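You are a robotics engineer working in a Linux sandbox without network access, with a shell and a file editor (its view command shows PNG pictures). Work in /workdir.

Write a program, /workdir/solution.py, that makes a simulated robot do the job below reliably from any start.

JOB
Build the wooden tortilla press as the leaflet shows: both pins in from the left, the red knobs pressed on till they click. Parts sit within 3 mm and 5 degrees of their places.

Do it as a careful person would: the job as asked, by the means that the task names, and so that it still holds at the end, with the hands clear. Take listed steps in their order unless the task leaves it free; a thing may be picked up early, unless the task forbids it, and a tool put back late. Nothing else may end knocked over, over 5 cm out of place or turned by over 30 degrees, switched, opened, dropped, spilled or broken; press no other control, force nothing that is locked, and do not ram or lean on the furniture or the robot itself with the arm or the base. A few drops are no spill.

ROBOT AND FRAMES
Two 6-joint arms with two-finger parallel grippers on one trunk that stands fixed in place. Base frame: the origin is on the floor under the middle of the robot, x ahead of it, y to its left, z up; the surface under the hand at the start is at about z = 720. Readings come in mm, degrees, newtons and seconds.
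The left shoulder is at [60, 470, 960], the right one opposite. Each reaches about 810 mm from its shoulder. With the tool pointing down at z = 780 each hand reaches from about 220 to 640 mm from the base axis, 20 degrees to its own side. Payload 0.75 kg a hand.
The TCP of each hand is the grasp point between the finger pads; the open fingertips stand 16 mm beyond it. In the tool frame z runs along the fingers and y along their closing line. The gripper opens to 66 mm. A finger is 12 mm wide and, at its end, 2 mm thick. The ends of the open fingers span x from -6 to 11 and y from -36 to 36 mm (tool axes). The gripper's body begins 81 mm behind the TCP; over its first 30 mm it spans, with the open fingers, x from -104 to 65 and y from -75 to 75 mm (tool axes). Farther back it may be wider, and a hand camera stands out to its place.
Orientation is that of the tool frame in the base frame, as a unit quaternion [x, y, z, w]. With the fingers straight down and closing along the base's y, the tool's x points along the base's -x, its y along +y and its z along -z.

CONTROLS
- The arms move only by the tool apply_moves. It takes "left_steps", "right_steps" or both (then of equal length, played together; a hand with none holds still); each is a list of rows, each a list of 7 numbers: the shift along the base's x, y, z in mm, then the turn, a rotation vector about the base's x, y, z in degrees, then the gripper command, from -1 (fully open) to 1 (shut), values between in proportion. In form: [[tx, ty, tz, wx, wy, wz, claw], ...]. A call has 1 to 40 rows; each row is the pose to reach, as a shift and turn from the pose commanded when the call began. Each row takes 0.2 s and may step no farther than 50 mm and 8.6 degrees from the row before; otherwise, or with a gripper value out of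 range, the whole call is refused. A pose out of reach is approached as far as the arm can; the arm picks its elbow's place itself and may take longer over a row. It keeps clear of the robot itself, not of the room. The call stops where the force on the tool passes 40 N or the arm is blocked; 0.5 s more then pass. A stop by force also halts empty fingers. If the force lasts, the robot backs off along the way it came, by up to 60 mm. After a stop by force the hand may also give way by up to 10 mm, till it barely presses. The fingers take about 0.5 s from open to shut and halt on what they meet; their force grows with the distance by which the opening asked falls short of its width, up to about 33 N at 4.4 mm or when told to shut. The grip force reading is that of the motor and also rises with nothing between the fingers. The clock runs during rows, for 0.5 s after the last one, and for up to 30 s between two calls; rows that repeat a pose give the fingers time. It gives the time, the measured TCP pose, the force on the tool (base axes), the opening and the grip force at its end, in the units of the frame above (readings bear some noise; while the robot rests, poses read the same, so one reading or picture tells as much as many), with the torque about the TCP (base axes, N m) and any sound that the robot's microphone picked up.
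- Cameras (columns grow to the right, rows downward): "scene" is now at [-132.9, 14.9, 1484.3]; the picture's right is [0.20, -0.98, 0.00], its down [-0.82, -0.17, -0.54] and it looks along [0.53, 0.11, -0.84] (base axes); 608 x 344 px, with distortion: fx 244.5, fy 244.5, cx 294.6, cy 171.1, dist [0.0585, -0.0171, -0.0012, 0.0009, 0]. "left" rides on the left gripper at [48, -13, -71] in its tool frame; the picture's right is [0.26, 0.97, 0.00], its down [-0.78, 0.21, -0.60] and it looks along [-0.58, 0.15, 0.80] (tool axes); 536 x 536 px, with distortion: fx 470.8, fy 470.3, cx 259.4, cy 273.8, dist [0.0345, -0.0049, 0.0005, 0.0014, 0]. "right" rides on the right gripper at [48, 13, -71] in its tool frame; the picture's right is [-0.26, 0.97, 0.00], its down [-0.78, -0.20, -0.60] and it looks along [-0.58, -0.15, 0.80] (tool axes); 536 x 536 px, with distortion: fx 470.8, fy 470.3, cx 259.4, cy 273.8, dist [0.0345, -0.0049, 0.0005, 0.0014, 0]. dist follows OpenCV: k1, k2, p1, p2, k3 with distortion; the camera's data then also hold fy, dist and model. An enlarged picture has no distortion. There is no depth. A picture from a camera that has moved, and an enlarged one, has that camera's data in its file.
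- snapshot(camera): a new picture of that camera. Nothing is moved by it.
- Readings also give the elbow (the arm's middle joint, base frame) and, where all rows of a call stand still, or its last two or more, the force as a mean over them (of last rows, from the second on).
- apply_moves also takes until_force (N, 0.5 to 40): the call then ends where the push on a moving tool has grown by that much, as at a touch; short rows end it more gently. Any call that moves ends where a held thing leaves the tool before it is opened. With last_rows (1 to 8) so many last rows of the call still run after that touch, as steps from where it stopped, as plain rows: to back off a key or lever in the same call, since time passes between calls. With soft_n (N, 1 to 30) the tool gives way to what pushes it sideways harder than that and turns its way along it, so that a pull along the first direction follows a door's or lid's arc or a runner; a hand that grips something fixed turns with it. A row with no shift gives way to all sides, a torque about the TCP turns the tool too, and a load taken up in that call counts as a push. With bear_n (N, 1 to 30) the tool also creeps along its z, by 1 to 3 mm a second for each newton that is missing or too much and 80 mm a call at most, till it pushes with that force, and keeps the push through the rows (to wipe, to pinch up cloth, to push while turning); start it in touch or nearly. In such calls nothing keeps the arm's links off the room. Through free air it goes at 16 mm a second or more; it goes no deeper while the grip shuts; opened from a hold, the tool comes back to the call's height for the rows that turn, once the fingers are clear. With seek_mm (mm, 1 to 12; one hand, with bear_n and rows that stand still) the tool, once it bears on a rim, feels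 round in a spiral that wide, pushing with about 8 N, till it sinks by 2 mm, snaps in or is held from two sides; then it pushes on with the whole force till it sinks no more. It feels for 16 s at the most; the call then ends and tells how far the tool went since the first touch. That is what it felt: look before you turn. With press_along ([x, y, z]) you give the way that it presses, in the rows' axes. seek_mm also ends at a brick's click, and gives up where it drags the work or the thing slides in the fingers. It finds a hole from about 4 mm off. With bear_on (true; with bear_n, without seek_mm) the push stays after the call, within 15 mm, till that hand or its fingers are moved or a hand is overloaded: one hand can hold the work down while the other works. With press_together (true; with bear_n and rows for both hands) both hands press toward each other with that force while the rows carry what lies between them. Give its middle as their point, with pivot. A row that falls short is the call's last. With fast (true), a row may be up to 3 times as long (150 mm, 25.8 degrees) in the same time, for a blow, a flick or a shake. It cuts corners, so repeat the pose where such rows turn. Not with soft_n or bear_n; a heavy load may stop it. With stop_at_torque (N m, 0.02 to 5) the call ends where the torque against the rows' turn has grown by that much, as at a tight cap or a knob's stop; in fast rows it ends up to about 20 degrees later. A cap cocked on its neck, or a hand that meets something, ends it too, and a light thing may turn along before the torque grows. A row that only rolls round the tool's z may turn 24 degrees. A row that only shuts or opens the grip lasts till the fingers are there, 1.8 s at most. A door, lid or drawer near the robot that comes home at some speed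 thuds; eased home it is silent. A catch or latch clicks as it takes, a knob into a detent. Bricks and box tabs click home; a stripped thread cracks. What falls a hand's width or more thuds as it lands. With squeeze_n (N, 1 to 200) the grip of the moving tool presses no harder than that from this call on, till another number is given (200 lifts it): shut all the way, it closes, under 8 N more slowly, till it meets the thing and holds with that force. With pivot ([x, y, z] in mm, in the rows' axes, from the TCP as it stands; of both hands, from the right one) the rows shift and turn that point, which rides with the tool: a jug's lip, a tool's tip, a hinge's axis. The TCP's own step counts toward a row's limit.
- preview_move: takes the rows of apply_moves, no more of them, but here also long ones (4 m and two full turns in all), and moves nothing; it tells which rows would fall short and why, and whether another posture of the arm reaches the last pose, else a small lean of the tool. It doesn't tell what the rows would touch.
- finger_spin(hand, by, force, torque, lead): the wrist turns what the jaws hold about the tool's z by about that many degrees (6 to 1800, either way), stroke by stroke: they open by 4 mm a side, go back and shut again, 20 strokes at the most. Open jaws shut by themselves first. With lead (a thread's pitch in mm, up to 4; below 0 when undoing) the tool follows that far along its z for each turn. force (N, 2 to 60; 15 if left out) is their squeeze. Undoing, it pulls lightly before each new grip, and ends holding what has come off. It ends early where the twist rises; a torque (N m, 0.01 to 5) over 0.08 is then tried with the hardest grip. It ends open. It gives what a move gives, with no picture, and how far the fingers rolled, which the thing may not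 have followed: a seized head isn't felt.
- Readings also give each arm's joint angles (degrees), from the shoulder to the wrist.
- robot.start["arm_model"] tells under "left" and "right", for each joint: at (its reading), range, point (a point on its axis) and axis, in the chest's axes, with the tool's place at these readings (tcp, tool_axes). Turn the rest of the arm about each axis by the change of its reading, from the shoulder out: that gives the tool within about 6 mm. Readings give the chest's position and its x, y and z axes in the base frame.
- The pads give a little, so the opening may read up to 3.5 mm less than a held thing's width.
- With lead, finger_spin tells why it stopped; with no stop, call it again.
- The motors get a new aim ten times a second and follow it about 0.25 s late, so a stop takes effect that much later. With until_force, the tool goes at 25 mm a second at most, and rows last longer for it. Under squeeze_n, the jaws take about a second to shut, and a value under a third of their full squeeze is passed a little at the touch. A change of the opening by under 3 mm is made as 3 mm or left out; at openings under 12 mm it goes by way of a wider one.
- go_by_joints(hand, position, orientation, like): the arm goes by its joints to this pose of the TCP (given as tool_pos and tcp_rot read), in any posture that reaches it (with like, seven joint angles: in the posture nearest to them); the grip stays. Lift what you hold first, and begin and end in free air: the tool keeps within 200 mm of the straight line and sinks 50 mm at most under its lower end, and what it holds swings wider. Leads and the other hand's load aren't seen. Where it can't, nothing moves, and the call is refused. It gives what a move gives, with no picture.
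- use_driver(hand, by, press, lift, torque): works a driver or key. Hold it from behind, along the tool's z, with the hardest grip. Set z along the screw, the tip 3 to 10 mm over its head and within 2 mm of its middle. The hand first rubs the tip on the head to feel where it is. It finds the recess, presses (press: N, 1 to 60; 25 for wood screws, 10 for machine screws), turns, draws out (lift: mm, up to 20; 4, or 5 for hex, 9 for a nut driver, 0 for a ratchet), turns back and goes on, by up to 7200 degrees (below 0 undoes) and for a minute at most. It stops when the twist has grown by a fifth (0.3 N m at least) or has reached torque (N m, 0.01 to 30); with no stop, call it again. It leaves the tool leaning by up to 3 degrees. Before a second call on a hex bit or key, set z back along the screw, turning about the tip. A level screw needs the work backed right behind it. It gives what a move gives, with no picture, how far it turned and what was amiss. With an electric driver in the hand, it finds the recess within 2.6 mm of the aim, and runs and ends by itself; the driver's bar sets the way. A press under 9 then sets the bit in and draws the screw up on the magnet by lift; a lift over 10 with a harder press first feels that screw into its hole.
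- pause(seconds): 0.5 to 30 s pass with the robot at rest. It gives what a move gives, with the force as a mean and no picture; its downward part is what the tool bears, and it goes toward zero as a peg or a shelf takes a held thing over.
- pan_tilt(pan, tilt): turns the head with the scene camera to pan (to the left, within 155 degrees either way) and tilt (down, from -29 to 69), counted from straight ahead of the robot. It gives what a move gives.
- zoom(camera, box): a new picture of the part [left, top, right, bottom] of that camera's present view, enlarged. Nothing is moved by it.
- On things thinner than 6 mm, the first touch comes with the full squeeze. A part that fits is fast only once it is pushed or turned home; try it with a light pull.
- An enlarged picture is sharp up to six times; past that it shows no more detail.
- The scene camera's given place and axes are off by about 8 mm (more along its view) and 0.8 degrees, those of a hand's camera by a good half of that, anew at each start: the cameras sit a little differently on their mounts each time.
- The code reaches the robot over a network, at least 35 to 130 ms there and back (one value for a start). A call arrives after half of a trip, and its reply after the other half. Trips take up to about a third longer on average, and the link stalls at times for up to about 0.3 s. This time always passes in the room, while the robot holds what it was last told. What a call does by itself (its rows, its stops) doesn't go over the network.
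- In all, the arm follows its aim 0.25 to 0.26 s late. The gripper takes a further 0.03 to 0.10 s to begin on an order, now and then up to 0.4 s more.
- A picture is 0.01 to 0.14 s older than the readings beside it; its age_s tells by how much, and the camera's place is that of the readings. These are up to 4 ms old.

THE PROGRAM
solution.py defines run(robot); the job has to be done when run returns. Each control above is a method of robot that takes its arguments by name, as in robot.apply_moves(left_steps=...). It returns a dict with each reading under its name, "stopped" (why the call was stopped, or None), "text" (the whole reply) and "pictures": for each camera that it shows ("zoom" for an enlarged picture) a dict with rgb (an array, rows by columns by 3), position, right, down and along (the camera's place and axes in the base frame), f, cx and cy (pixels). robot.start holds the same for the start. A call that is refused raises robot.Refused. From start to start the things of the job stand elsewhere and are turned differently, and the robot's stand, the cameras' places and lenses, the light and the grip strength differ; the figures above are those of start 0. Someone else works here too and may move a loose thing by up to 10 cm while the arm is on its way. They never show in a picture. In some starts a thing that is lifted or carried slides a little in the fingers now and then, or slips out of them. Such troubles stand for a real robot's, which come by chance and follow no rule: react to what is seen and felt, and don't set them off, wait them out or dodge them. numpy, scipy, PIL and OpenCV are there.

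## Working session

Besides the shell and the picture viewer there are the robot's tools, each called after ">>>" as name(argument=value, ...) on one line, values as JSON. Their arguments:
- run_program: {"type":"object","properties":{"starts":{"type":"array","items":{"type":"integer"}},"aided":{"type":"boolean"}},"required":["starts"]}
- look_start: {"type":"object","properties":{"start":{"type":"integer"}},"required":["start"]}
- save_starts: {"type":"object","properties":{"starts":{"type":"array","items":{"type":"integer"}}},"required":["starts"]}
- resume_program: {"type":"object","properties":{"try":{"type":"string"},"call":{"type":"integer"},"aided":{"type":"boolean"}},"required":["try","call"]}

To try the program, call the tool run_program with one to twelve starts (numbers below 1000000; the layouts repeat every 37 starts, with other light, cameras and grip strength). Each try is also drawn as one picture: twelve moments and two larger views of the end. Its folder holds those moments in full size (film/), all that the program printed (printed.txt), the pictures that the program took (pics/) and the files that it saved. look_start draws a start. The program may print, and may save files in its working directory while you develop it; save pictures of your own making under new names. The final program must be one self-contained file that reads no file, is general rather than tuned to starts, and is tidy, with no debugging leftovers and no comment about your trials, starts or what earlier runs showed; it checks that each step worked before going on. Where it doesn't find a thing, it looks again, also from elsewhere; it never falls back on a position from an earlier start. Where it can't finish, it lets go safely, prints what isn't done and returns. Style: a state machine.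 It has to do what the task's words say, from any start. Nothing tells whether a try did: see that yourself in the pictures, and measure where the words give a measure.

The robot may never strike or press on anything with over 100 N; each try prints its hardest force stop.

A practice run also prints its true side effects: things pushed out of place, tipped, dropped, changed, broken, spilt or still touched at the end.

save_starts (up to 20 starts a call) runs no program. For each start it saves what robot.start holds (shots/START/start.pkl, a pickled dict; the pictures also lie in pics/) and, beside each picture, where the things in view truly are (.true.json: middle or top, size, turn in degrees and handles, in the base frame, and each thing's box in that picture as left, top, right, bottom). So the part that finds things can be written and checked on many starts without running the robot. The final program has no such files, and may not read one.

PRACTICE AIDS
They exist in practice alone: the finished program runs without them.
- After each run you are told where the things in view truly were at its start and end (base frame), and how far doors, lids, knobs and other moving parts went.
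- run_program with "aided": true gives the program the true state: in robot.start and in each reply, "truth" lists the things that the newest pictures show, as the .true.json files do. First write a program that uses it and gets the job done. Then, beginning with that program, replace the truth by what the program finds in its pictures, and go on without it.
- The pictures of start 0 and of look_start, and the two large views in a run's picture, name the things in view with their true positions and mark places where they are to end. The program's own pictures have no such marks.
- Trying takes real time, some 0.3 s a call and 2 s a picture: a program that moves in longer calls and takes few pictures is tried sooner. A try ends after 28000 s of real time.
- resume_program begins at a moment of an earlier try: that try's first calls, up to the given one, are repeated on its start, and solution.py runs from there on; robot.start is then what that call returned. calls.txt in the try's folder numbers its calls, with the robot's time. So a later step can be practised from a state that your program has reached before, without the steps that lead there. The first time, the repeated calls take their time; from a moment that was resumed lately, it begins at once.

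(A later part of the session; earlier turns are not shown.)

```bash
cd /workdir; ls; ls dev; wc -l src/*.py; cat dev/fresh.sh dev/build.sh; cat dev/cfg.py
```

```text
R.pkl
R2.pkl
R3.pkl
__pycache__
dev
m.png
m0.png
m1.png
m2.png
m3.png
mont.py
pics
runs
shots
solution.py
src
start0
t1.py
t2.py
t3.py
tab.py
a1.py
a2.py
ba.py
build.sh
cfg.py
crops.py
e1.py
e2.py
e3.py
e4.py
ed.py
f1.py
f2.pkl
f2.py
f3.pkl
f3.py
fake.py
fnd.py
fresh.sh
k1.py
kin.py
lg.py
meas.py
mv.py
off.py
p1.py
p2.py
pl1.py
pl2.py
pl3.py
pl4.py
plot.py
q1.py
q2.py
q3.py
relook.py
res.sh
ret.py
rp.py
s.sh
s12.py
s13.py
shape.py
show.sh
sol.py
t10.py
t_bar.py
t_board.py
t_col.py
t_conv.py
t_conv2.py
t_course.py
t_cred.py
t_drift.py
t_fin.py
t_find.py
t_find2.py
t_gone.py
t_hand.py
t_inn.py
t_insp.py
t_lift.py
t_lp.py
t_mount.py
t_p2.py
t_pick.py
t_pin.py
t_ret.py
t_ret2.py
t_sh.py
t_slant.py
t_slide.py
t_stop.py
t_tu.py
t_watch.py
t_x.py
tc.py
tc2.py
undef.py
x1.py
x2.py
x3.py
x4.py
   148 src/a_geometry.py
   241 src/b_shapes.py
   348 src/c_vision.py
    86 src/d_search.py
   457 src/e_robot.py
   245 src/f_bench.py
   183 src/g_grasps.py
   831 src/h_job.py
    64 src/z_dev.py
  2603 total
#!/bin/bash
cd /workdir; echo "_CFG['stop'] = lambda s, name: s.attempts.get((s.state, s.step), 0) > 4 and name not in ('next_step','return_base')" > dev/cfg.py; dev/build.sh dev/x4.py dev/cfg.py
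#!/bin/bash
# build.sh extra.py : sections + harness + an experiment
cd /workdir; cat src/[a-y]_*.py src/z_dev.py "$@" > solution.py; python3 -m py_compile solution.py && wc -l solution.py
_CFG['stop'] = lambda s, name: s.attempts.get((s.state, s.step), 0) > 4 and name not in ('next_step','return_base')
```

```bash
cd /workdir; cat src/h_job.py
```

```text
# ------------------------------------------------------------------------------------------------ the leaflet

class Mating(NamedTuple):
    """How a kind of part goes to its seat, in the base's axes."""
    hand: str  # the arm that usually does it
    way: np.ndarray  # the direction in which the part goes home
    nose: np.ndarray  # the point of the part that has to be right
    gates: list  # offsets from the seat, in free air, at which the part is lined up
    stages: list  # distances from the seat, in touch, at which the progress is checked
    stride: float = 6  # the longest push, which also limits the force where the part sticks
    slack: float = 1.5  # how far short of its seat the part may be let go


MATINGS = {"block": Mating("left", -Z, -TENON * Z, [36 * Z, 18 * Z], [8, 0]),
           "post": Mating("left", -Z, -TENON * Z, [36 * Z, 18 * Z], [8, 0]),
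           "lid": Mating("right", -Z, LID_HOLE, [12 * X + 97 * Z, 50 * Z], [36, 17, 5, 0]),
           "bar": Mating("left", -Z, 0 * Z, [32 * Z, 13 * Z], [3, 0]),
           "lever": Mating("right", -Z, LEVER_HOLE, [58 * Z, 38 * Z], [18, 5, 0]),
           "pin": Mating("left", -Y, -PIN_LENGTH * Y, [125 * Y, 103 * Y], [80, 52, 19, 0], 9.5, 6),
           "knob": Mating("right", Y, 0 * Y, [-33 * Y, -15 * Y], [5])}
# These parts lie flat on what is under them, and nothing but their pin fixes them lengthwise.
SLIDING = ("lid", "lever")
# They have hardly any play between their uprights, so they go in on a slant. For each: the angle, the middle of its
# underside between the uprights, and how far it is from its seat when that is level with their tops.
SLANTS = {"lid": (12, LID_HOLE - 10.6 * Z, 26.6), "lever": (18, LEVER_HOLE - 12 * Z, 28.0)}
# How far a seated part may give when it is touched: blocks and posts rock in their mortises.
PLAY = {**dict.fromkeys(("block", "post"), spread((0.15, 0.15, 0.25), (1.0, 0.6, 0.5))),
        **dict.fromkeys(SLIDING, spread((0.4, 0.3, 0.02), (0.02, 0.02, 0.2))),
        "bar": spread(0.12, 0.2), "knob": spread(0.12, 0.25)}
SIDEWAYS = spread(Y, X + Z)  # the part of that which the head's camera can judge by itself
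# The point of a part that later parts have to meet.
MEETINGS = {"block": BLOCK_HOLE, "post": POST_HOLE, "lid": np.array([-25.0, 0, 38]), "lever": LEVER_HOLE, "pin": -PIN_LENGTH * Y}


class Step(NamedTuple):
    """A step of the leaflet: where the part's origin belongs in the base's axes, and the steps whose parts guide it."""
    name: str
    kind: str
    place: tuple
    guides: tuple = ()


STEPS = [RIGHT_BLOCK := Step("right hinge block", "block", (100, -31.5, 0)),
         LEFT_BLOCK := Step("left hinge block", "block", (100, 31.5, 0)),
         RIGHT_POST := Step("right lever post", "post", (-100, -27.5, 0)),
         LEFT_POST := Step("left lever post", "post", (-100, 27.5, 0)),
         LID := Step("lid", "lid", (15.8, 0, 0), (RIGHT_BLOCK, LEFT_BLOCK)),
         HINGE_PIN := Step("hinge pin", "pin", (100, 42.5, 28.2), (LEFT_BLOCK, LID, RIGHT_BLOCK)),
         Step("hinge knob", "knob", (100, -44.7, 28.2), (HINGE_PIN,)),
         Step("pressure bar", "bar", (-9.3, 0, 45.2), (LID,)),
         LEVER := Step("lever", "lever", (1, 0, 64.2), (RIGHT_POST, LEFT_POST)),
         LEVER_PIN := Step("lever pin", "pin", (-100, 42.5, 64.5), (LEFT_POST, LEVER, RIGHT_POST)),
         LEVER_KNOB := Step("lever knob", "knob", (-100, -44.7, 64.5), (LEVER_PIN,))]


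# ------------------------------------------------------------------------------------------------ the job

DRAWN_EDGE = 255.0  # the base's near edge comes this far toward the robot
ATTEMPTS = 8
# Where on the table, in the board's axes, a missing part is searched for, and how far forward and inward the camera looks.
REGIONS = [(20, 330, 10), (0, -220, 10), (-200, 170, 0), (-200, -170, 0), (-60, 0, 20), (-190, 400, 0), (-190, -400, 0)]
SIGHTS = [(0.45, 0.35), (0.15, 0.7), (0.7, 0.1)]


class State(enum.Enum):
    SURVEY = enum.auto()
    DRAW_BASE = enum.auto()
    NEXT_STEP = enum.auto()
    PICK = enum.auto()
    SET_ASIDE = enum.auto()
    MATE = enum.auto()
    PUSH_HOME = enum.auto()
    RETURN_BASE = enum.auto()
    TRUE_UP = enum.auto()
    LET_GO = enum.auto()
    REPORT = enum.auto()
    DONE = enum.auto()


class Job:
    """The state machine. Each state is a method that does its work, checks it, and names the next state."""

    def __init__(self, robot):
        self.rig = Rig(robot)
        self.bench, self.belief = Bench(self.rig), self.rig.belief
        self.base = self.bench.base
        self.state, self.step, self.arm = State.SURVEY, STEPS[0], self.rig.left
        self.placed, self.clicked, self.attempts = {}, set(), {}
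        self.eyes, self.exits, self.missed, self.slack = [], {}, set(), 0.0

    def run(self):
        # For each state: its work, the state to go on with after trouble, and the one to go on with when it is given up.
        table = {State.SURVEY: (self.survey, State.SURVEY, State.REPORT),
                 State.DRAW_BASE: (self.draw_base, State.DRAW_BASE, State.RETURN_BASE),
                 State.NEXT_STEP: (self.next_step, State.NEXT_STEP, State.LET_GO),
                 State.PICK: (self.pick, State.NEXT_STEP, State.LET_GO),
                 State.SET_ASIDE: (self.set_aside, State.NEXT_STEP, State.LET_GO),
                 State.MATE: (self.mate, State.NEXT_STEP, State.LET_GO),
                 State.PUSH_HOME: (self.push_home, State.NEXT_STEP, State.LET_GO),
                 State.LET_GO: (self.let_go, State.LET_GO, State.RETURN_BASE),
                 State.RETURN_BASE: (self.return_base, State.RETURN_BASE, State.TRUE_UP),
                 State.TRUE_UP: (self.true_up, State.TRUE_UP, State.REPORT),
                 State.REPORT: (self.report, State.REPORT, State.DONE)}
        while self.state is not State.DONE:
            work, retry, give_up = table[self.state]
            key = (self.state, self.step)
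            self.attempts[key] = self.attempts.get(key, 0) + 1
            if self.attempts[key] > ATTEMPTS * {State.NEXT_STEP: 3, State.RETURN_BASE: 3}.get(self.state, 1):
                self.state = give_up
                continue
            try:
                self.state = work()
            except Exception as trouble:
                print(f"{self.state.name.lower()} ({self.step.name}): {trouble}")
                self.state = retry
            self.withdraw()

    # ---------------------------------------------------------------- looking

    def look(self, at, arms=None, width=260):
        """Looks at a spot with the head and with the hands. Gives the views and the share of each body's edges found."""
        views = [self.rig.shoot(arm, at, width) for arm in (None, *(self.eyes if arms is None else arms))]
        return views, self.bench.fit(views)

    def loosen_press(self, moved):
        self.belief.loosen(self.base, moved * spread((1, 1, 0.15), (0.1, 0.2, 0.4)))
        for step, part in self.placed.items():
            if step.kind == "pin":
                self.thread(step, part, 0, 0.4 * moved)
            else:
                self.belief.loosen(part, moved * PLAY[part.kind] * (1 if self.eyes else SIDEWAYS))

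    def look_at_base(self, at, moved):
        """Looks at a spot of the press, which may have been moved by some millimetres, or by more if the views do not fit."""
        self.loosen_press(moved)
        saved = self.belief.save()
        views, shares = self.look(at, width=300)
        for _ in range(2):
            if shares.get(self.base, 1) < 0.85:
                self.loosen_press(1.5)
                shares = self.bench.fit(views)
        if shares.get(self.base, 1) < 0.7:
            self.belief.restore(saved)
            shares = self.bench.find_base(views)
        pinned = {guide for step in self.placed if step.kind == "pin" for guide in step.guides}
        for step, part in self.placed.items():
            if shares.get(part, 1) < 0.45:
                self.belief.loosen(part, spread(1.5, 1.5))
            loose = step.kind not in ("pin", "knob") and step not in pinned
            if loose and shares.get(part, 1) < 0.6 and self.bench.merit(part, views, shares, 1) < -0.1:
                self.find_nearby(part, views)
        return views, shares

    def find_nearby(self, part, views):
        """Looks for a part close to where it was put. If it is not there, its step is to be done again."""
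        if not self.bench.choose(part, views, [(part.pose, spread(4, 5), pose(part.middle))], part.parent, 0.35):
            part.known, self.placed = False, {step: other for step, other in self.placed.items() if other is not part}
            raise Trouble(f"the {part.kind} is not where it was put")

    def watch(self, moved):
        """Looks at the part in the working hand and at what lies round it. Tells whether it is still held as it was."""
        arm, part = self.arm, self.arm.held
        self.check_hold(arm)
        before = part.local
        self.belief.loosen(part, (0.4 + moved) * spread((0.5, 0.1, 0.5), (0.15, 0.8, 0.15)), arm.pose)
        views, shares = self.look_at_base(carry(part.pose, MATINGS[part.kind].nose), moved)
        threaded = part.kind == "pin" and apart(part.pose, self.seat(self.step))[0] < 75
        if shares.get(part, 0) < 0.85 and not threaded and not self.bench.find_in_hand(arm, views, shares):
            raise Trouble(f"the {part.kind} is not to be seen in the hand")
        distance, angle = mismatch(part.kind, before, part.local)
        return distance < 6 and angle < 7

    def check_hold(self, arm):
        if arm.held and abs(arm.gap + 1.5 - arm.grasp.width) > 4.5:
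            part, arm.held = arm.held, None
            self.belief.put(part, self.bench.board, part.pose, spread(1, 1))
            part.known = False
            raise Trouble(f"the {part.kind} has slipped from the fingers")

    def search(self, parts, centre, radius, sights):
        """Looks at a region from one side after another, till the parts are found."""
        arm = self.rig.left if centre[1] > self.bench.board.at[1] else self.rig.right
        self.rig.park(self.rig.other(arm))
        for forward_share, inward_share in sights:
            if (T := self.rig.vantage(arm, centre, (forward_share, -inward_share * arm.side, -1), 380)) is None:
                continue
            self.rig.travel(arm, T)
            views, _ = self.look(centre, [arm], 350)
            self.find(parts, views, centre, radius)
            if all(part.known for part in parts):
                return

    def find(self, parts, views, centre, radius):
        for part in parts:
            part.known = part.known or self.bench.find_in_stock(part, views)
        for part in parts:
            part.known = part.known or self.bench.find_in_stock(part, views) or self.bench.find(part, views, centre, radius)

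    def follow_up(self, views, shares, wanted):
        """Searches for loose parts that are not where they were. Tells whether all is as it was."""
        same = True
        for part in self.bench.parts:
            amiss = shares.get(part, 0) < 0.65 if part is wanted else shares.get(part, 1) < 0.25
            if amiss and part.root is self.rig.room and part not in self.placed.values():
                before = part.pose
                distance, angle = mismatch(part.kind, before, part.pose) if self.bench.find_again(part, views) else (np.inf, 0)
                same = same and distance < 4 and angle < 5
        return same

    def locate(self):
        """The parts that could serve the present step.

        A part that has gone missing is searched for where it was, so that no hand runs into it; if the step needs it, all over.
        """
        parts = [part for part in self.bench.parts if part.kind == self.step.kind and part not in self.placed.values()]
        mating, seat, board = MATINGS[self.step.kind], self.seat(self.step), self.bench.board.pose
        for part in self.bench.parts:
            if not part.known and part in parts and mismatch(part.kind, part.pose, seat)[0] < length(mating.gates[0]) + 30:
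                views, _ = self.look_at_base(seat[:3, 3], 1)
                guesses = [(seat @ pose(-depth * mating.way), spread(3, 3), seat) for depth in range(0, int(length(mating.gates[-1])), 8)]
                self.bench.choose(part, views, guesses, self.base, 0.45)
            if part.known:
                self.missed.discard(part)
            elif part in parts or part not in self.missed:
                self.missed.add(part)
                self.search([part], np.r_[part.middle[:2], board[2, 3] + 10], 170, SIGHTS)
        for centre in carry(board, REGIONS):
            if not any(part.known for part in parts):
                self.search(parts[:1], centre, 170, SIGHTS[:2])
        near = [part for part in parts if part.known and mismatch(part.kind, part.pose, seat)[0] < 30]
        return near or [part for part in parts if part.known]

    # ---------------------------------------------------------------- seats

    def seat(self, step, guides=None):
        """The pose that a step's part should have, given where the parts that guide it truly are."""
        offset, guides = np.zeros(3), [guide for guide in guides or step.guides if guide in self.placed]
        for guide in guides:
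            offset += (carry(self.placed[guide].local, MEETINGS[guide.kind]) - MEETINGS[guide.kind] - guide.place) / len(guides)
        return self.base.pose @ pose(step.place + offset * (1, step.kind != "pin", 1))

    def misfit(self, step, part):
        """How far a part is short of its seat, how far its nose is beside it, and by how much the part is turned."""
        mating, seat = MATINGS[step.kind], self.seat(step)
        points = np.array([SHAPES[step.kind].middle, mating.nose])
        middle, nose = points - carry(inv(seat) @ part.pose, points)
        return middle @ mating.way, length(np.cross(nose, mating.way)), mismatch(part.kind, part.pose, seat)[1]

    def sits(self, step, part, tolerance):
        short, aside, angle = self.misfit(step, part)
        if step.kind in ("pin", "knob"):
            return short < tolerance if step.kind == "pin" else step in self.clicked
        return abs(short) < tolerance and aside < tolerance and angle < 4.5

    def thread(self, step, pin, on, doubt):
        """Notes that a pin lies in its holes and has gone further by `on`, which adds to the doubt about its depth."""
        T = self.seat(step) @ pose((self.misfit(step, pin)[0] - on) * Y - 0.5 * Z)
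        doubt = np.sqrt(doubt**2 + self.belief.doubt(pin, self.base, pin.at)[1, 1])
        self.belief.put(pin, self.base, T, spread((0.5, doubt, 0.4), 0.4), T @ pose(-42.5 * Y))

    def berth(self):
        """Where the hand needs room to hold the step's part: at its seat, but a pin's head meets a leaning upright sooner."""
        if self.step.kind != "pin":
            return self.seat(self.step)
        guide = self.step.guides[0]
        lean = carry(self.placed[guide].local, MEETINGS[guide.kind] + 15 * Z)[1] - guide.place[1]
< truncated lines 269-548 >
...ates[0])[0])
        for gate in mating.gates:
            for _ in range(4):
                T, nose, way = goal(gate)
                rig.settle(arm, T, nose, 2.5 if gate is mating.gates[0] else 1.0, way)
                self.exits[arm] = (stance.opening, [goal(mating.gates[0])[0]])
                if not self.watch(0):
                    return State.MATE
                if apart(T, goal(gate)[0])[0] < (8 if gate is mating.gates[0] else 2.0):
                    break
        T, nose, way = goal(mating.gates[-1])
        rig.settle(arm, T, nose, 0.6, way)
        rig.heard = ""
        for depth in mating.stages:
            self.exits[arm] = (stance.opening, [goal(gate)[0] for gate in mating.gates[::-1]])
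            if step.kind in SLANTS and depth < SLANTS[step.kind][2] < self.misfit(step, part)[0]:
                self.edge_in()
            self.insert(goal, depth)
            if depth and step.kind in SLIDING:
                rig.settle(arm, *goal(depth * Z)[:2], 0.6, way if depth > 25 else self.way("pin"), free=False)
        if step.kind == "knob":
            self.snap_knob(part, lambda: goal(0 * Z))
        if step.kind in SLIDING:
            self.trim(stance)
        if step.kind == "pin":
            self.thread(step, part, 0, 1)
        self.placed[step] = part
        self.release(stance, part, self.placed[step.guides[0]] if step.kind == "knob" else self.base)
        return State.NEXT_STEP

    def edge_in(self):
        """Dips one lower edge of the held part between the uprights, leans on the one beside it, and sinks as it rolls level."""
        rig, arm, part = self.rig, self.arm, self.arm.held
        angle, pivot, height = SLANTS[part.kind]

        def goal(aside, up, slant=angle):
            T = pose(pivot + (0, aside * arm.side, height + up), -slant * arm.side * X) @ pose(-pivot)
            return self.seat(self.step) @ T @ inv(part.local), carry(part.local, pivot)

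        rig.follow(arm, goal(-3, 10)[0], step=8)
        rig.settle(arm, *goal(-3, 10), free=False)
        if not self.watch(0.3):
            raise Trouble(f"the {part.kind} has shifted in the fingers")
        for aside, up in ((-3, -0.5), (2.5, -0.5), (2, -4.5)):
            rig.settle(arm, *goal(aside, up), 0.8, free=False)
        rig.move({arm: arm.line(goal(1, -10, 0)[0], step=5)}, {arm: ()})

    def insert(self, goal, depth):
        """Presses the held part on to a stage. Where it sticks, it is eased back, lined up again and rubbed round."""
        rig, arm, mating = self.rig, self.arm, MATINGS[self.step.kind]
        for radius in (0, 0, 2, 3.5):
            if radius:
                _, nose, way = goal(0 * Z)
                rig.move({arm: arm.circling(nose, way, radius)}, {arm: (nose, 4 * way)})
            short = self.misfit(self.step, arm.held)[0]
            for stop in np.linspace(short, depth, 2 + int(max(short - depth, 0) / mating.stride))[1:]:
                if rig.press({arm: goal(-stop * mating.way)}, 1, 4) > 3:
                    break
            if not self.watch(1):
                raise Trouble(f"the {self.step.kind} has shifted in the fingers")
            short = self.misfit(self.step, arm.held)[0]
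            if short < depth + (2.5 if depth else mating.slack):
                return
            T, nose, way = goal(-(short + 1.5) * mating.way)
            rig.move({arm: arm.correction(T, nose, 0.6)}, {arm: (nose, 0 * Z)})
        raise Trouble(f"the {self.step.kind} does not go in")

    def trim(self, stance):
        """Lets the part lie, looks whether its hole lines up, and slides it along with a fresh pinch till it does."""
        rig, arm, part = self.rig, self.arm, self.arm.held
        offset, grasp, arm.held = inv(self.seat(self.step)) @ part.pose, inv(part.local), None
        for _ in range(4):
            flat = self.seat(self.step) @ pose(offset[:3, 3] * (1, 1, 0), turn_of(offset) * Z)
            self.belief.put(part, self.base, flat, spread((2, 1, 0.15), (0.1, 0.1, 0.8)))
            rig.grip(arm, stance.opening)
            self.look_at_base(carry(part.pose, MATINGS[part.kind].nose), 0.5)
            offset = inv(self.seat(self.step)) @ part.pose
            if abs(offset[0, 3]) < 0.8 and abs(part.local[1, 3]) < 1.8:
                return
            rig.settle(arm, shifted(part.pose @ grasp, 1.5 * Z))
            rig.grip(arm, 0)
            aside = (inv(self.base.pose) @ arm.pose @ inv(grasp))[1, 3]
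            rig.settle(arm, shifted(arm.pose, -self.base.pose[:3, :3] @ (offset[0, 3], aside, 0)), tolerance=0.4, free=False)
            offset[:2, 3] = 0
        self.belief.loosen(part, spread((2, 1, 0), (0, 0, 0.8)))

    def post_watcher(self, stance):
        """The working hand hides the lid or lever as it goes in, so the other hand's camera watches from the side."""
        arm, other, part = self.arm, self.rig.other(self.arm), self.arm.held
        pieces = [*hand_pieces(arm.name, stance.opening), (part.kind, part.local)]
        swept = [(kind, shifted(stance.tool, gate) @ T) for gate in (0 * Z, *self.gates()) for kind, T in pieces]
        spot = carry(self.seat(self.step), 0.6 * MATINGS[part.kind].nose + 12 * Z)
        if other.held:
            return
        other.opening = WIDE_OPEN
        for distance in (270, 330, 400):
            if (T := self.rig.vantage(other, spot, (0.1, -other.side, -0.6), distance, swept)) is not None:
                self.rig.travel(other, T)
                self.eyes = [arm, other]
                return

    def back_upright(self, step, stance):
        """Sets the right fingers against the top of the block or post that a pin enters last, so that it cannot tip."""
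        upright = self.placed[step.guides[-1]]
        point = MEETINGS[upright.kind] + (0, SHAPES[upright.kind].skin[:, 1].min(), 10)
        left_hand = [(kind, stance.tool @ T) for kind, T in hand_pieces("left", stance.opening)]
        self.set_fingers(upright, {self.rig.right: point}, -self.way("pin"), keep_off=left_hand)
        self.loosen_press(1)
        self.eyes = [self.arm]

    def touch_pin(self, step):
        """Sets the left fingers on a pin's head and pushes the pin home; they stay there."""
        self.set_fingers(self.placed[step], {self.rig.left: PIN_HEAD * Y}, self.way("pin"))
        self.push_pin(step)

    def push_pin(self, step):
        """Pushes a pin home with the left fingers, which are on its head."""
        pin, way, arm = self.placed[step], self.way("pin"), self.rig.left
        for _ in range(8):
            short = max(self.misfit(step, pin)[0], 0)
            made = self.shove({arm: min(short + 1.2, 15) * way}, way, 1.5, 5)[arm] @ way
            self.thread(step, pin, min(made, short), 1 + abs(made) / 3)
            self.look_at_base(pin.at, 1.5)
            if self.misfit(step, pin)[0] < 1.3:
                return
        raise Trouble("the pin does not go home")

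    def snap_knob(self, knob, goal):
        """Presses knob and pin together, harder and harder, till the knob is heard to take."""
        rig, left, right = self.rig, self.rig.left, self.rig.right
        pin, backing, way = self.placed[self.step.guides[0]], left.q, self.way("knob")
        for force in (4, 9, 14, 18, 22, 26, 30, 34):
            T, nose, _ = goal()
            done = rig.move({right: right.correction(T, nose, 3), left: [backing]}, {right: (nose, force * way), left: (FINGERTIP, -force * way)})
            if "snap" in rig.heard or "click" in rig.heard:
                self.clicked.add(self.step)
                self.belief.put(knob, pin, self.seat(self.step), spread(0.3, 0.4))
                self.placed[self.step], right.held = knob, None
            if self.step in self.clicked or not done:
                break
        rig.move({right: [right.q], left: [left.q]}, {right: (), left: ()})
        self.thread(self.step.guides[0], pin, 0, 1.5)

    def push_home(self):
        """Pushes a pin, or a knob on its pin, the rest of the way with shut fingers."""
        step, part, right = self.step, self.placed[self.step], self.rig.right
        self.rig.park(right)
        self.touch_pin(step if step.kind == "pin" else step.guides[0])
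        if step.kind == "knob" and step not in self.clicked:
            self.rig.heard = ""
            self.set_fingers(part, {right: -KNOB_LENGTH * Y}, self.way("knob"))
            T = shifted(right.pose, self.misfit(step, part)[0] * self.way("knob"))
            self.belief.loosen(part, spread((0.3, 3, 0.3), 1))
            self.snap_knob(part, lambda: (T, FINGERTIP, None))
            self.withdraw(right)
            self.look_at_base(part.at, 1)
        return State.NEXT_STEP

    def let_go(self):
        """The job cannot be finished: what the hands hold is set down."""
        self.arm = next((arm for arm in self.rig.arms if arm.held), None)
        if self.arm is None:
            return State.RETURN_BASE
        self.set_aside()
        return State.LET_GO

    def return_base(self):
        """Slides the base home with two fingertips on its near face, and nudges it sideways where a bracket is in its way.

        Each nudge leaves more slack for the next decision, and each push that stalls leaves less, so neither goes on for ever.
        """
        rig, bench = self.rig, self.bench
        self.eyes = []
        rig.park(*rig.arms)
        self.look_at_board(0.3)
        if bench.base_is_home:
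            return State.TRUE_UP
        if hitch := bench.hitch(self.slack):
            end, aim = hitch
            self.slack, side = max(self.slack + 1, 0), np.sign(bench.base_ends[end, 1] - aim)
            self.nudge(self.base, ((-60, 55)[end], 85 * side, -13), side, lambda: bench.base_ends[end, 1] - aim, 9)
            return State.RETURN_BASE
        # The near edge lies on the table at first. When the base tips on to the board, the fingers have to be set anew.
        edge = bench.base_ends[0, 2]
        low, height = (True, 8) if edge < -3 else (False, 21)
        points = {arm: np.array([-120, 78 * arm.side, height - edge - BASE_THICKNESS]) for arm in rig.arms}
        self.set_fingers(self.base, points, X, (-bench.along - 110 * low) * X)
        self.eyes, touches = [], dict.fromkeys(points, -np.inf)
        for _ in TRACK:
            before, (stop, ends) = bench.along, bench.course()
            self.slide_base(points, touches, height, stop, ends)
            if low and stop > -130:
                break
            self.look_at_board(0.3)
            stalled = bench.along - before < 0.3 * (stop - before)
            self.slack = min(self.slack, 0) - 1.5 if stalled else 0.0
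            if stalled or bench.base_is_home or bench.hitch(self.slack):
                break
        self.belief.loosen(self.base, spread((1, 1, 2), (0.5, 1, 0.5)))
        return State.RETURN_BASE

    def look_at_board(self, moved):
        """The board is not fixed, and a push on the base may move it."""
        board = self.bench.board
        self.belief.loosen(board, spread((1.3, 1.3, 0), (0, 0, 0.2)))
        self.rig.look([self.rig.shoot(None, board.at, 560)], [board])
        self.look_at_base(self.base.at, moved)

    def slide_base(self, points, touches, height, stop, ends):
        """Pushes the base on to a stage of its course, with the fingertips at a height.

        `touches` keeps how far each fingertip has ever come in the base's axes; one that is short of that has lost touch.
        """
        board, (near, far) = self.bench.board, ends
        course = pose((stop, (near + far) / 2, 0), (far - near) / 240 / DEGREE * Z) @ pose(-stop * X)
        target = shifted(board.pose @ course @ resting_base(min(stop, -2)), max(stop + 2, 0) * X)
        moves, gaps = {}, {}
        for arm, point in points.items():
            tip = carry(arm.pose, FINGERTIP)
            depth = carry(inv(self.base.pose), tip)[0]
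            touches[arm] = max(touches[arm], depth)
            moves[arm], gaps[arm] = carry(target, point) - carry(self.base.pose, point), touches[arm] - depth
            moves[arm][2] = board.at[2] + height - tip[2]
        moves = {arm: move + min(gaps[arm] - min(gaps.values()), 6) * X for arm, move in moves.items()}
        lacking = np.mean([moves[arm] - made for arm, made in self.shove(moves, X, 1.5, 7).items()], axis=0)
        self.belief.put(self.base, board, shifted(target, -lacking[0] * X), spread((2.5, 2.5, 2), (0.5, 1.5, 1)))

    def nudge(self, body, point, side, error, most):
        """Pushes a body sideways at a point on its left (1) or right (-1), as long as that lessens an error."""
        arm, way = self.rig.left if side > 0 else self.rig.right, -side * Y
        self.set_fingers(body, {arm: point}, way)
        errors, made = [np.inf, np.inf], 1.0
        while True:
            if body is self.base:
                self.belief.loosen(body, spread((0.5, 0.5 + made / 2, 1.5), (0.5, 0.7, 0.2 + made / 4)))
            self.look_at_board(0.3 if body is self.base else 2 + made / 2)
            errors.append(side * error())
            if not 0.45 < errors[-1] < errors[-3] - 0.3:
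                return
            made = abs(self.shove({arm: min(0.65 * errors[-1], 5) * way}, way, most / 9, most)[arm] @ way)

    def true_up(self):
        """Posts and lever have play: nudges the lever's pin, and then the lever's middle, over the middle of the base."""
        self.eyes = []
        self.rig.park(*self.rig.arms)
        if LEVER_KNOB not in self.clicked:
            return State.REPORT
        for _ in range(2):
            self.look_at_board(2)
        lever, pin, knob = (self.placed[step] for step in (LEVER, LEVER_PIN, LEVER_KNOB))

        def lean():
            return np.mean([(inv(self.base.pose) @ part.pose)[1, 3] for part in (pin, knob)])

        if lean() > 1.7:
            self.nudge(pin, PIN_HEAD * Y, 1, lean, 5)
        elif lean() < -1.7:
            self.nudge(knob, -KNOB_LENGTH * Y, -1, lean, 5)
        elif abs(lever.local[1, 3]) > 1.3:
            side = np.sign(lever.local[1, 3])
            self.nudge(lever, (0, 12 * side, 2), side, lambda: lever.local[1, 3], 3)
        else:
            return State.REPORT
        return State.TRUE_UP

    def report(self):
        """Takes the hands clear, has a last look, and says what is not done."""
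        self.eyes = []
        self.rig.park(*self.rig.arms)
        self.look_at_board(1)
        undone = []
        for step in STEPS:
            place = self.base.pose @ pose(step.place)
            distance, angle = mismatch(step.kind, self.placed[step].pose, place) if step in self.placed else (np.inf, np.inf)
            if distance > 3 or angle > 5 or (step.kind == "knob" and step not in self.clicked):
                undone.append(step.name)
        if not self.bench.base_is_home:
            undone.append("base back in its brackets")
        print("Not done: " + ", ".join(undone) if undone else "The tortilla press is built.")
        return State.DONE


def run(robot):
    Job(robot).run()
```

```bash
cd /workdir; sed -n 265,552p src/h_job.py
```

```text
        if self.step.kind != "pin":
            return self.seat(self.step)
        guide = self.step.guides[0]
        lean = carry(self.placed[guide].local, MEETINGS[guide.kind] + 15 * Z)[1] - guide.place[1]
        return self.seat(self.step) @ pose(max(lean, 0) * Y)

    def gates(self):
        return [self.base.pose[:3, :3] @ gate for gate in MATINGS[self.step.kind].gates]

    def way(self, kind):
        return self.base.pose[:3, :3] @ MATINGS[kind].way

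    # ---------------------------------------------------------------- getting clear

    def withdraw(self, *arms):
        """Takes hands out of tight places by the ways noted for them, opening those that hold nothing."""
        for arm in arms or list(self.exits):
            opening, poses = self.exits.pop(arm, (None, []))
            try:
                self.check_hold(arm)
            except Trouble as trouble:
                print(trouble)
            try:
                if opening and not arm.held and arm.opening < opening - 1:
                    self.rig.grip(arm, opening)
                if poses:
                    self.rig.follow(arm, *poses, step=8)
            except (Trouble, self.rig.robot.Refused) as trouble:
                print(f"drawing back: {trouble}")

    def release(self, stance, part, parent):
        """Lets go of a part and draws back. Unless its place has been noted for sure, it is looked for where it was let go."""
        arm, doubtful = stance.arm, part.parent is stance.arm.tool
        back = standoff(part.kind, inv(part.pose) @ arm.pose)
        if doubtful:
            self.belief.put(part, parent, part.pose, spread(1.0, 1.5), pose(part.middle))
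        arm.held, self.exits[arm] = None, (stance.opening, [arm.pose @ pose(-back * Z)])
        self.withdraw(arm)
        views, shares = self.look_at_base(part.middle, 0.5)
        if doubtful and self.bench.merit(part, views, shares) < 0.35:
            self.find_nearby(part, views)

    def set_fingers(self, body, points, way, ahead=0 * X, keep_off=()):
        """Sets shut fingers on a body, ready to push along `way`; `points` gives each arm's point in the body's axes.

        Two hands keep to their own sides of a screen thought between them.
        """
        relative, spot = {}, carry(body.pose, list(points.values())).mean(axis=0)
        for arm, point in points.items():
            screen = [("screen", pose(spot, (90 - 90 * arm.side) * Z))] * (len(points) - 1)
            T = touching(self.rig, arm, body, carry(body.pose, point), way, ahead, [*keep_off, *screen])
            relative[arm], arm.opening = inv(body.pose) @ T, 0
            self.rig.travel(arm, shifted(T, 45 * Z - 7 * way))
            self.eyes = [*dict.fromkeys([*self.eyes, arm])]
        self.look_at_base(spot, 0.3)
        for arm in points:
            T = body.pose @ relative[arm]
            self.note_exit(arm, T, way)
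            self.rig.follow(arm, shifted(T, -6 * way), step=8)
            self.rig.settle(arm, shifted(T, -5 * way), way=way)
        self.look_at_base(spot, 0.3)
        self.rig.press({arm: (body.pose @ relative[arm], FINGERTIP, way) for arm in points}, 0, 1)

    def note_exit(self, arm, T, way):
        self.exits[arm] = (None, [shifted(T, -6 * way), shifted(T, 45 * Z - 7 * way)])

    def shove(self, moves, way, first, most):
        """Pushes on with the fingers that are set, each by its shift. Gives the shifts that were made."""
        before = {arm: carry(arm.pose, FINGERTIP) for arm in moves}
        self.rig.press({arm: (shifted(arm.pose, by), FINGERTIP, way) for arm, by in moves.items()}, first, most, 0.5)
        for arm in moves:
            self.note_exit(arm, arm.pose, way)
        return {arm: carry(arm.pose, FINGERTIP) - before[arm] for arm in moves}

    # ---------------------------------------------------------------- the states

    def survey(self):
        """Finds the board and the parts, and how the cameras sit on the hands."""
        rig, bench = self.rig, self.bench
        attempt = self.attempts[self.state, self.step] - 1
        rig.anchor()
        rig.move({arm: arm.swing(arm.q, inverse(arm.side, PARK[arm.name])) for arm in rig.arms})
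        rig.turn_head((0, 10, -10)[attempt % 3], 52 - 3 * (attempt // 3))
        if self.look(bench.board.at, [], 650)[1].get(bench.board, 0) < 0.4:
            raise Trouble("the board is not to be seen")
        views = [rig.shoot(None, carry(bench.board.pose, (0, -230, 10)), 330)]
        for arm in rig.arms:
            sight = (0.5 - 0.15 * (attempt % 3), -(0.4 - 0.2 * (attempt % 2)) * arm.side, -1)
            T = rig.vantage(arm, carry(bench.board.pose, (-20, (160 - 10 * attempt) * arm.side, 10)), sight, 360)
            rig.travel(arm, T if T is not None else PARK[arm.name])
        for arm in rig.arms:
            views.append(rig.shoot(arm))
            arm.sighted = arm.sighted or rig.fit_camera_mount(arm, views[-1])
            if not arm.sighted:
                raise Trouble(f"the {arm.name} camera does not show its fingers well")
        saved = self.belief.save()
        found = self.belief.fit(views, bench.things + rig.left.fingers + rig.right.fingers, (1.3, 0.5, 0.2))
        if min(found.get((view, self.base), (0, 0))[1] for view in views[1:]) < 0.8:
            self.belief.restore(saved)
            raise Trouble("the hands' pictures do not match the board")
        for side, centre in ((-1, (0, -230, 10)), (1, (20, 340, 20))):
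            parts = [part for part in bench.parts if SIDES[MATINGS[part.kind].hand] == side]
            for part in parts:
                part.known = part.known or (side < 0 and bench.find_in_stock(part, views))
            if not all(part.known for part in parts):
                self.search(parts, carry(bench.board.pose, centre), 185, SIGHTS)
        return State.DRAW_BASE

    def draw_base(self):
        """Pinches the wall between a near mortise and the base's edge, lifts it over the brackets and draws it near."""
        rig, bench, board = self.rig, self.bench, self.bench.board
        goal = DRAWN_EDGE + 120 - board.at[0]
        if bench.along < goal + 15:
            return State.NEXT_STEP
        options = []
        for arm, lean in itertools.product(rig.arms, (0, 4, 8, 12, 17)):
            wall, rotation = np.array([-113.75, (28 - lean / 6) * arm.side, -9.5]), pointing(-90 * arm.side, lean)
            grasp = shifted(rotation, wall - carry(rotation, FINGERTIP))
            options.append((arm.strain(self.base.pose @ grasp) + lean / 12, arm, wall, grasp))
        _, arm, wall, grasp = min(options, key=lambda option: option[0])
        rig.park(rig.other(arm))
        self.eyes, arm.opening = [arm], 21.5
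        rig.travel(arm, self.base.pose @ shifted(grasp, 45 * Z))
        for height in (45, 16):
            rig.settle(arm, self.base.pose @ shifted(grasp, height * Z), tolerance=1.5)
            self.look_at_base(carry(self.base.pose, wall), 0)
        rig.settle(arm, self.base.pose @ shifted(grasp, 13 * Z), tolerance=0.7, way=Z)
        self.exits[arm] = (21.5, [shifted(arm.pose, 25 * Z)])
        if rig.press({arm: (self.base.pose @ grasp, FINGERTIP, -Z)}, 0, 2) > 3:
            raise Trouble("the finger does not go into the mortise")
        rig.grip(arm, 0)
        if not 8 < arm.gap < 16:
            raise Trouble("the fingers have missed the base")
        level, poses = board.at[2] + BRACKET_HEIGHT + BASE_THICKNESS + wall[2], []
        for along in np.linspace(min(bench.along, -2), goal, 12):
            spot = carry(board.pose @ resting_base(along), wall)
            height = max(spot[2] + np.interp(along, (-112, 0), (1, 5)), level)
            poses.append(pose(np.r_[spot[:2], height], np.interp(along, (-112, 0), (1.5, 3)) * Y) @ shifted(grasp, -wall))
        try:
            start = carry(arm.pose, FINGERTIP)
            lifted = shifted(poses[0], start + (carry(poses[0], FINGERTIP) - start) * Z + X - carry(poses[0], FINGERTIP))
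            if rig.press({arm: (lifted, FINGERTIP, Z)}, 4, 16, 2) > 4:
                spot = start
            else:
                rig.move({arm: arm.line(*poses[1:], step=7)}, {arm: (FINGERTIP, 3 * Z - 2 * X)})
                spot = carry(board.pose @ resting_base(carry(inv(board.pose) @ arm.pose, FINGERTIP)[0] + 116), wall)
            rig.press({arm: (shifted(arm.pose, (spot - carry(arm.pose, FINGERTIP)) * Z), FINGERTIP, -Z)}, -2, 1, 2)
        finally:
            self.exits[arm] = (21.5, [shifted(arm.pose, 14 * Z), shifted(arm.pose, (10, 0, 50))])
            tip = carry(inv(board.pose) @ arm.pose, FINGERTIP)
            T = shifted(board.pose @ resting_base(tip[0] + 116), (tip[1] - wall[1]) * Y)
            self.belief.put(self.base, board, T, spread((3, 3, 1), (0.5, 1, 2)))
        self.withdraw()
        self.look_at_base(self.base.at, 0)
        return State.DRAW_BASE

    def next_step(self):
        """Goes through the leaflet to the first step that is not done. The latest part must suit the one to come."""
        self.eyes = []
        for step in STEPS:
            self.step = step
            if step not in self.placed:
                self.arm = next((arm for arm in self.rig.arms if arm.held and arm.held.kind == step.kind), None)
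                return State.MATE if self.arm else State.PICK
            latest = step == list(self.placed)[-1]
            if not self.sits(step, self.placed[step], 2.8):
                if step.kind == "pin" or (step.kind == "knob" and self.misfit(step, self.placed[step])[1] < 6):
                    return State.PUSH_HOME
                if latest:
                    del self.placed[step]
                    return State.NEXT_STEP
        return State.RETURN_BASE

    def plan(self, parts):
        """The part to take and the stance in which to take it: straight to its seat if that is easy, else by a rest."""
        mating, options = MATINGS[self.step.kind], []
        usual = [arm for arm in self.rig.arms if arm.name == mating.hand and not arm.held]
        for arms in (usual, [arm for arm in self.rig.arms if not arm.held]):
            for part in parts:
                planner = Planner(self.rig, self.bench, part)
                stocked = any(length(part.at - carry(self.bench.board.pose, place)) < 5 for place in STOCK[part.kind])
                fixed = part.parent is self.base or (stocked and part.kind in ("block", "post", "pin", "knob"))
                picks = planner.stances(arms, part.pose, LIFTS, SKEWS[:1] if fixed else SKEWS, least=0.6)
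                places = planner.stances(arms, self.berth(), self.gates())
                options.append((*planner.direct(picks, places, mating.nose, self.way(part.kind)), part))
                if arms is not usual:
                    cost, pick, _ = planner.staged(picks.values(), places.values())
                    options.append((cost + 3, pick, part))
            cost, stance, part = min(options, key=lambda option: option[0])
            if cost < 12:
                break
        if cost == np.inf:
            for part in parts:
                part.known = False
            raise Trouble(f"no grasp suits the {self.step.kind}")
        return part, stance

    def pick(self):
        """Takes the step's part and lifts it."""
        rig, parts = self.rig, self.locate()
        if not parts:
            raise Trouble(f"no {self.step.kind} is to be found")
        if parts[0].parent is self.base and self.step.kind != "pin" and self.sits(self.step, parts[0], 2):
            self.placed[self.step] = parts[0]
            return State.NEXT_STEP
        part, stance = self.plan(parts)
        planned, arm = part.pose, stance.arm
        relative = inv(planned) @ stance.tool
        back = pose(-standoff(part.kind, relative) * Z)
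        rig.park(rig.other(arm))
        self.arm, self.eyes, arm.opening = arm, [arm], stance.opening
        rig.travel(arm, stance.tool @ back)
        self.belief.loosen(part, spread((0.7, 0.7, 0.1), (0.1, 0.1, 1)), pose(part.middle))
        views, shares = self.look(part.middle, width=300)
        if not self.follow_up(views, shares, part) or mismatch(part.kind, planned, part.pose)[0] > 8:
            return State.PICK
        T = part.pose @ relative
        self.exits[arm] = (stance.opening, [T @ back])
        rig.settle(arm, T @ back, tolerance=1.5, way=T[:3, 2])
        rig.follow(arm, T @ pose(-3 * Z), step=7)
        rig.settle(arm, T)
        rig.grip(arm, 0)
        if abs(arm.gap + 1.5 - stance.grasp.width) > 4.5:
            raise Trouble(f"the fingers have missed the {part.kind}")
        self.take(part, stance.grasp.pose)
        arm.grasp = stance.grasp
        arm.unsettle(1)
        self.exits[arm] = (stance.opening, [shifted(arm.pose, lift) for lift in LIFTS[::-1]])
        self.withdraw()
        return State.MATE if arm.held else State.NEXT_STEP

    def take(self, part, grasp):
        """Notes that the working hand holds a part, with the tool at about this pose in the part's axes."""
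        arm = self.arm
        self.belief.put(part, arm.tool, arm.pose @ inv(grasp), spread((1.8, 0.3, 1.8), (0.7, 2.5, 0.7)), arm.pose @ pose(8 * Z))
        arm.held = part

    def held_grasp(self):
        return Grasp(inv(self.arm.held.local), self.arm.grasp.width)

    def set_aside(self):
        """Sets the held part down on the table, in a pose from which a better grasp can be had."""
        rig, arm, part = self.rig, self.arm, self.arm.held
        planner = Planner(rig, self.bench, part)
        places = planner.stances(rig.arms, self.berth(), self.gates()) if part.kind == self.step.kind else {}
        hold = [Stance(0.0, arm, self.held_grasp(), part.pose, arm.pose, 0.0)]
        rest = planner.staged(hold, places.values())[2] or planner.staged(hold, [])[2]
        if rest is None:
            raise Trouble(f"there is no place to set the {part.kind} down")
        rig.park(rig.other(arm))
        self.eyes, spot = [arm], inv(self.bench.board.pose) @ rest.part
        rig.travel(arm, shifted(rest.tool, LIFTS[0]))
        for height in (LIFTS[0], 10 * Z):
            rig.settle(arm, shifted(self.bench.board.pose @ spot, height) @ inv(part.local), tolerance=1.5)
            self.watch(0)
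        self.exits[arm] = (rest.opening, [shifted(arm.pose, 30 * Z)])
        rig.press({arm: (shifted(self.bench.board.pose @ spot, -3 * Z) @ inv(part.local), FINGERTIP, -Z)}, 0, 2)
        self.release(rest, part, self.bench.board)
        return State.NEXT_STEP

    def mate(self):
        """Carries the held part to its seat, lines it up, presses it in by stages and lets go."""
        rig, step, arm, part = self.rig, self.step, self.arm, self.arm.held
        mating, self.eyes = MATINGS[step.kind], [arm]
        rig.park(rig.other(arm))
        self.watch(0)
        stance = Planner(rig, self.bench, part).stance(arm, self.held_grasp(), self.berth(), self.gates(), least=0.2)
        if stance is None:
            return State.SET_ASIDE
        self.take(part, inv(self.berth()) @ stance.tool)

        def goal(offset):
            """The tool's pose, the nose and the way. A pin is steered by the hole that it has to enter next."""
            ahead = step.guides[np.digitize(offset[1], (79, 51))] if step.kind == "pin" else None
            T = self.seat(step, ahead and [ahead]) @ pose(offset) @ inv(part.local)
            return T, carry(part.local, mating.nose), self.way(step.kind)

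        if step.kind == "knob":
            self.touch_pin(step.guides[0])
        if step.kind == "pin":
            self.back_upright(step, stance)
        if step.kind in SLIDING:
            self.post_watcher(stance)
        rig.travel(arm, goal(mating.gates[0])[0])
        for gate in mating.gates:
            for _ in range(4):
                T, nose, way = goal(gate)
                rig.settle(arm, T, nose, 2.5 if gate is mating.gates[0] else 1.0, way)
```

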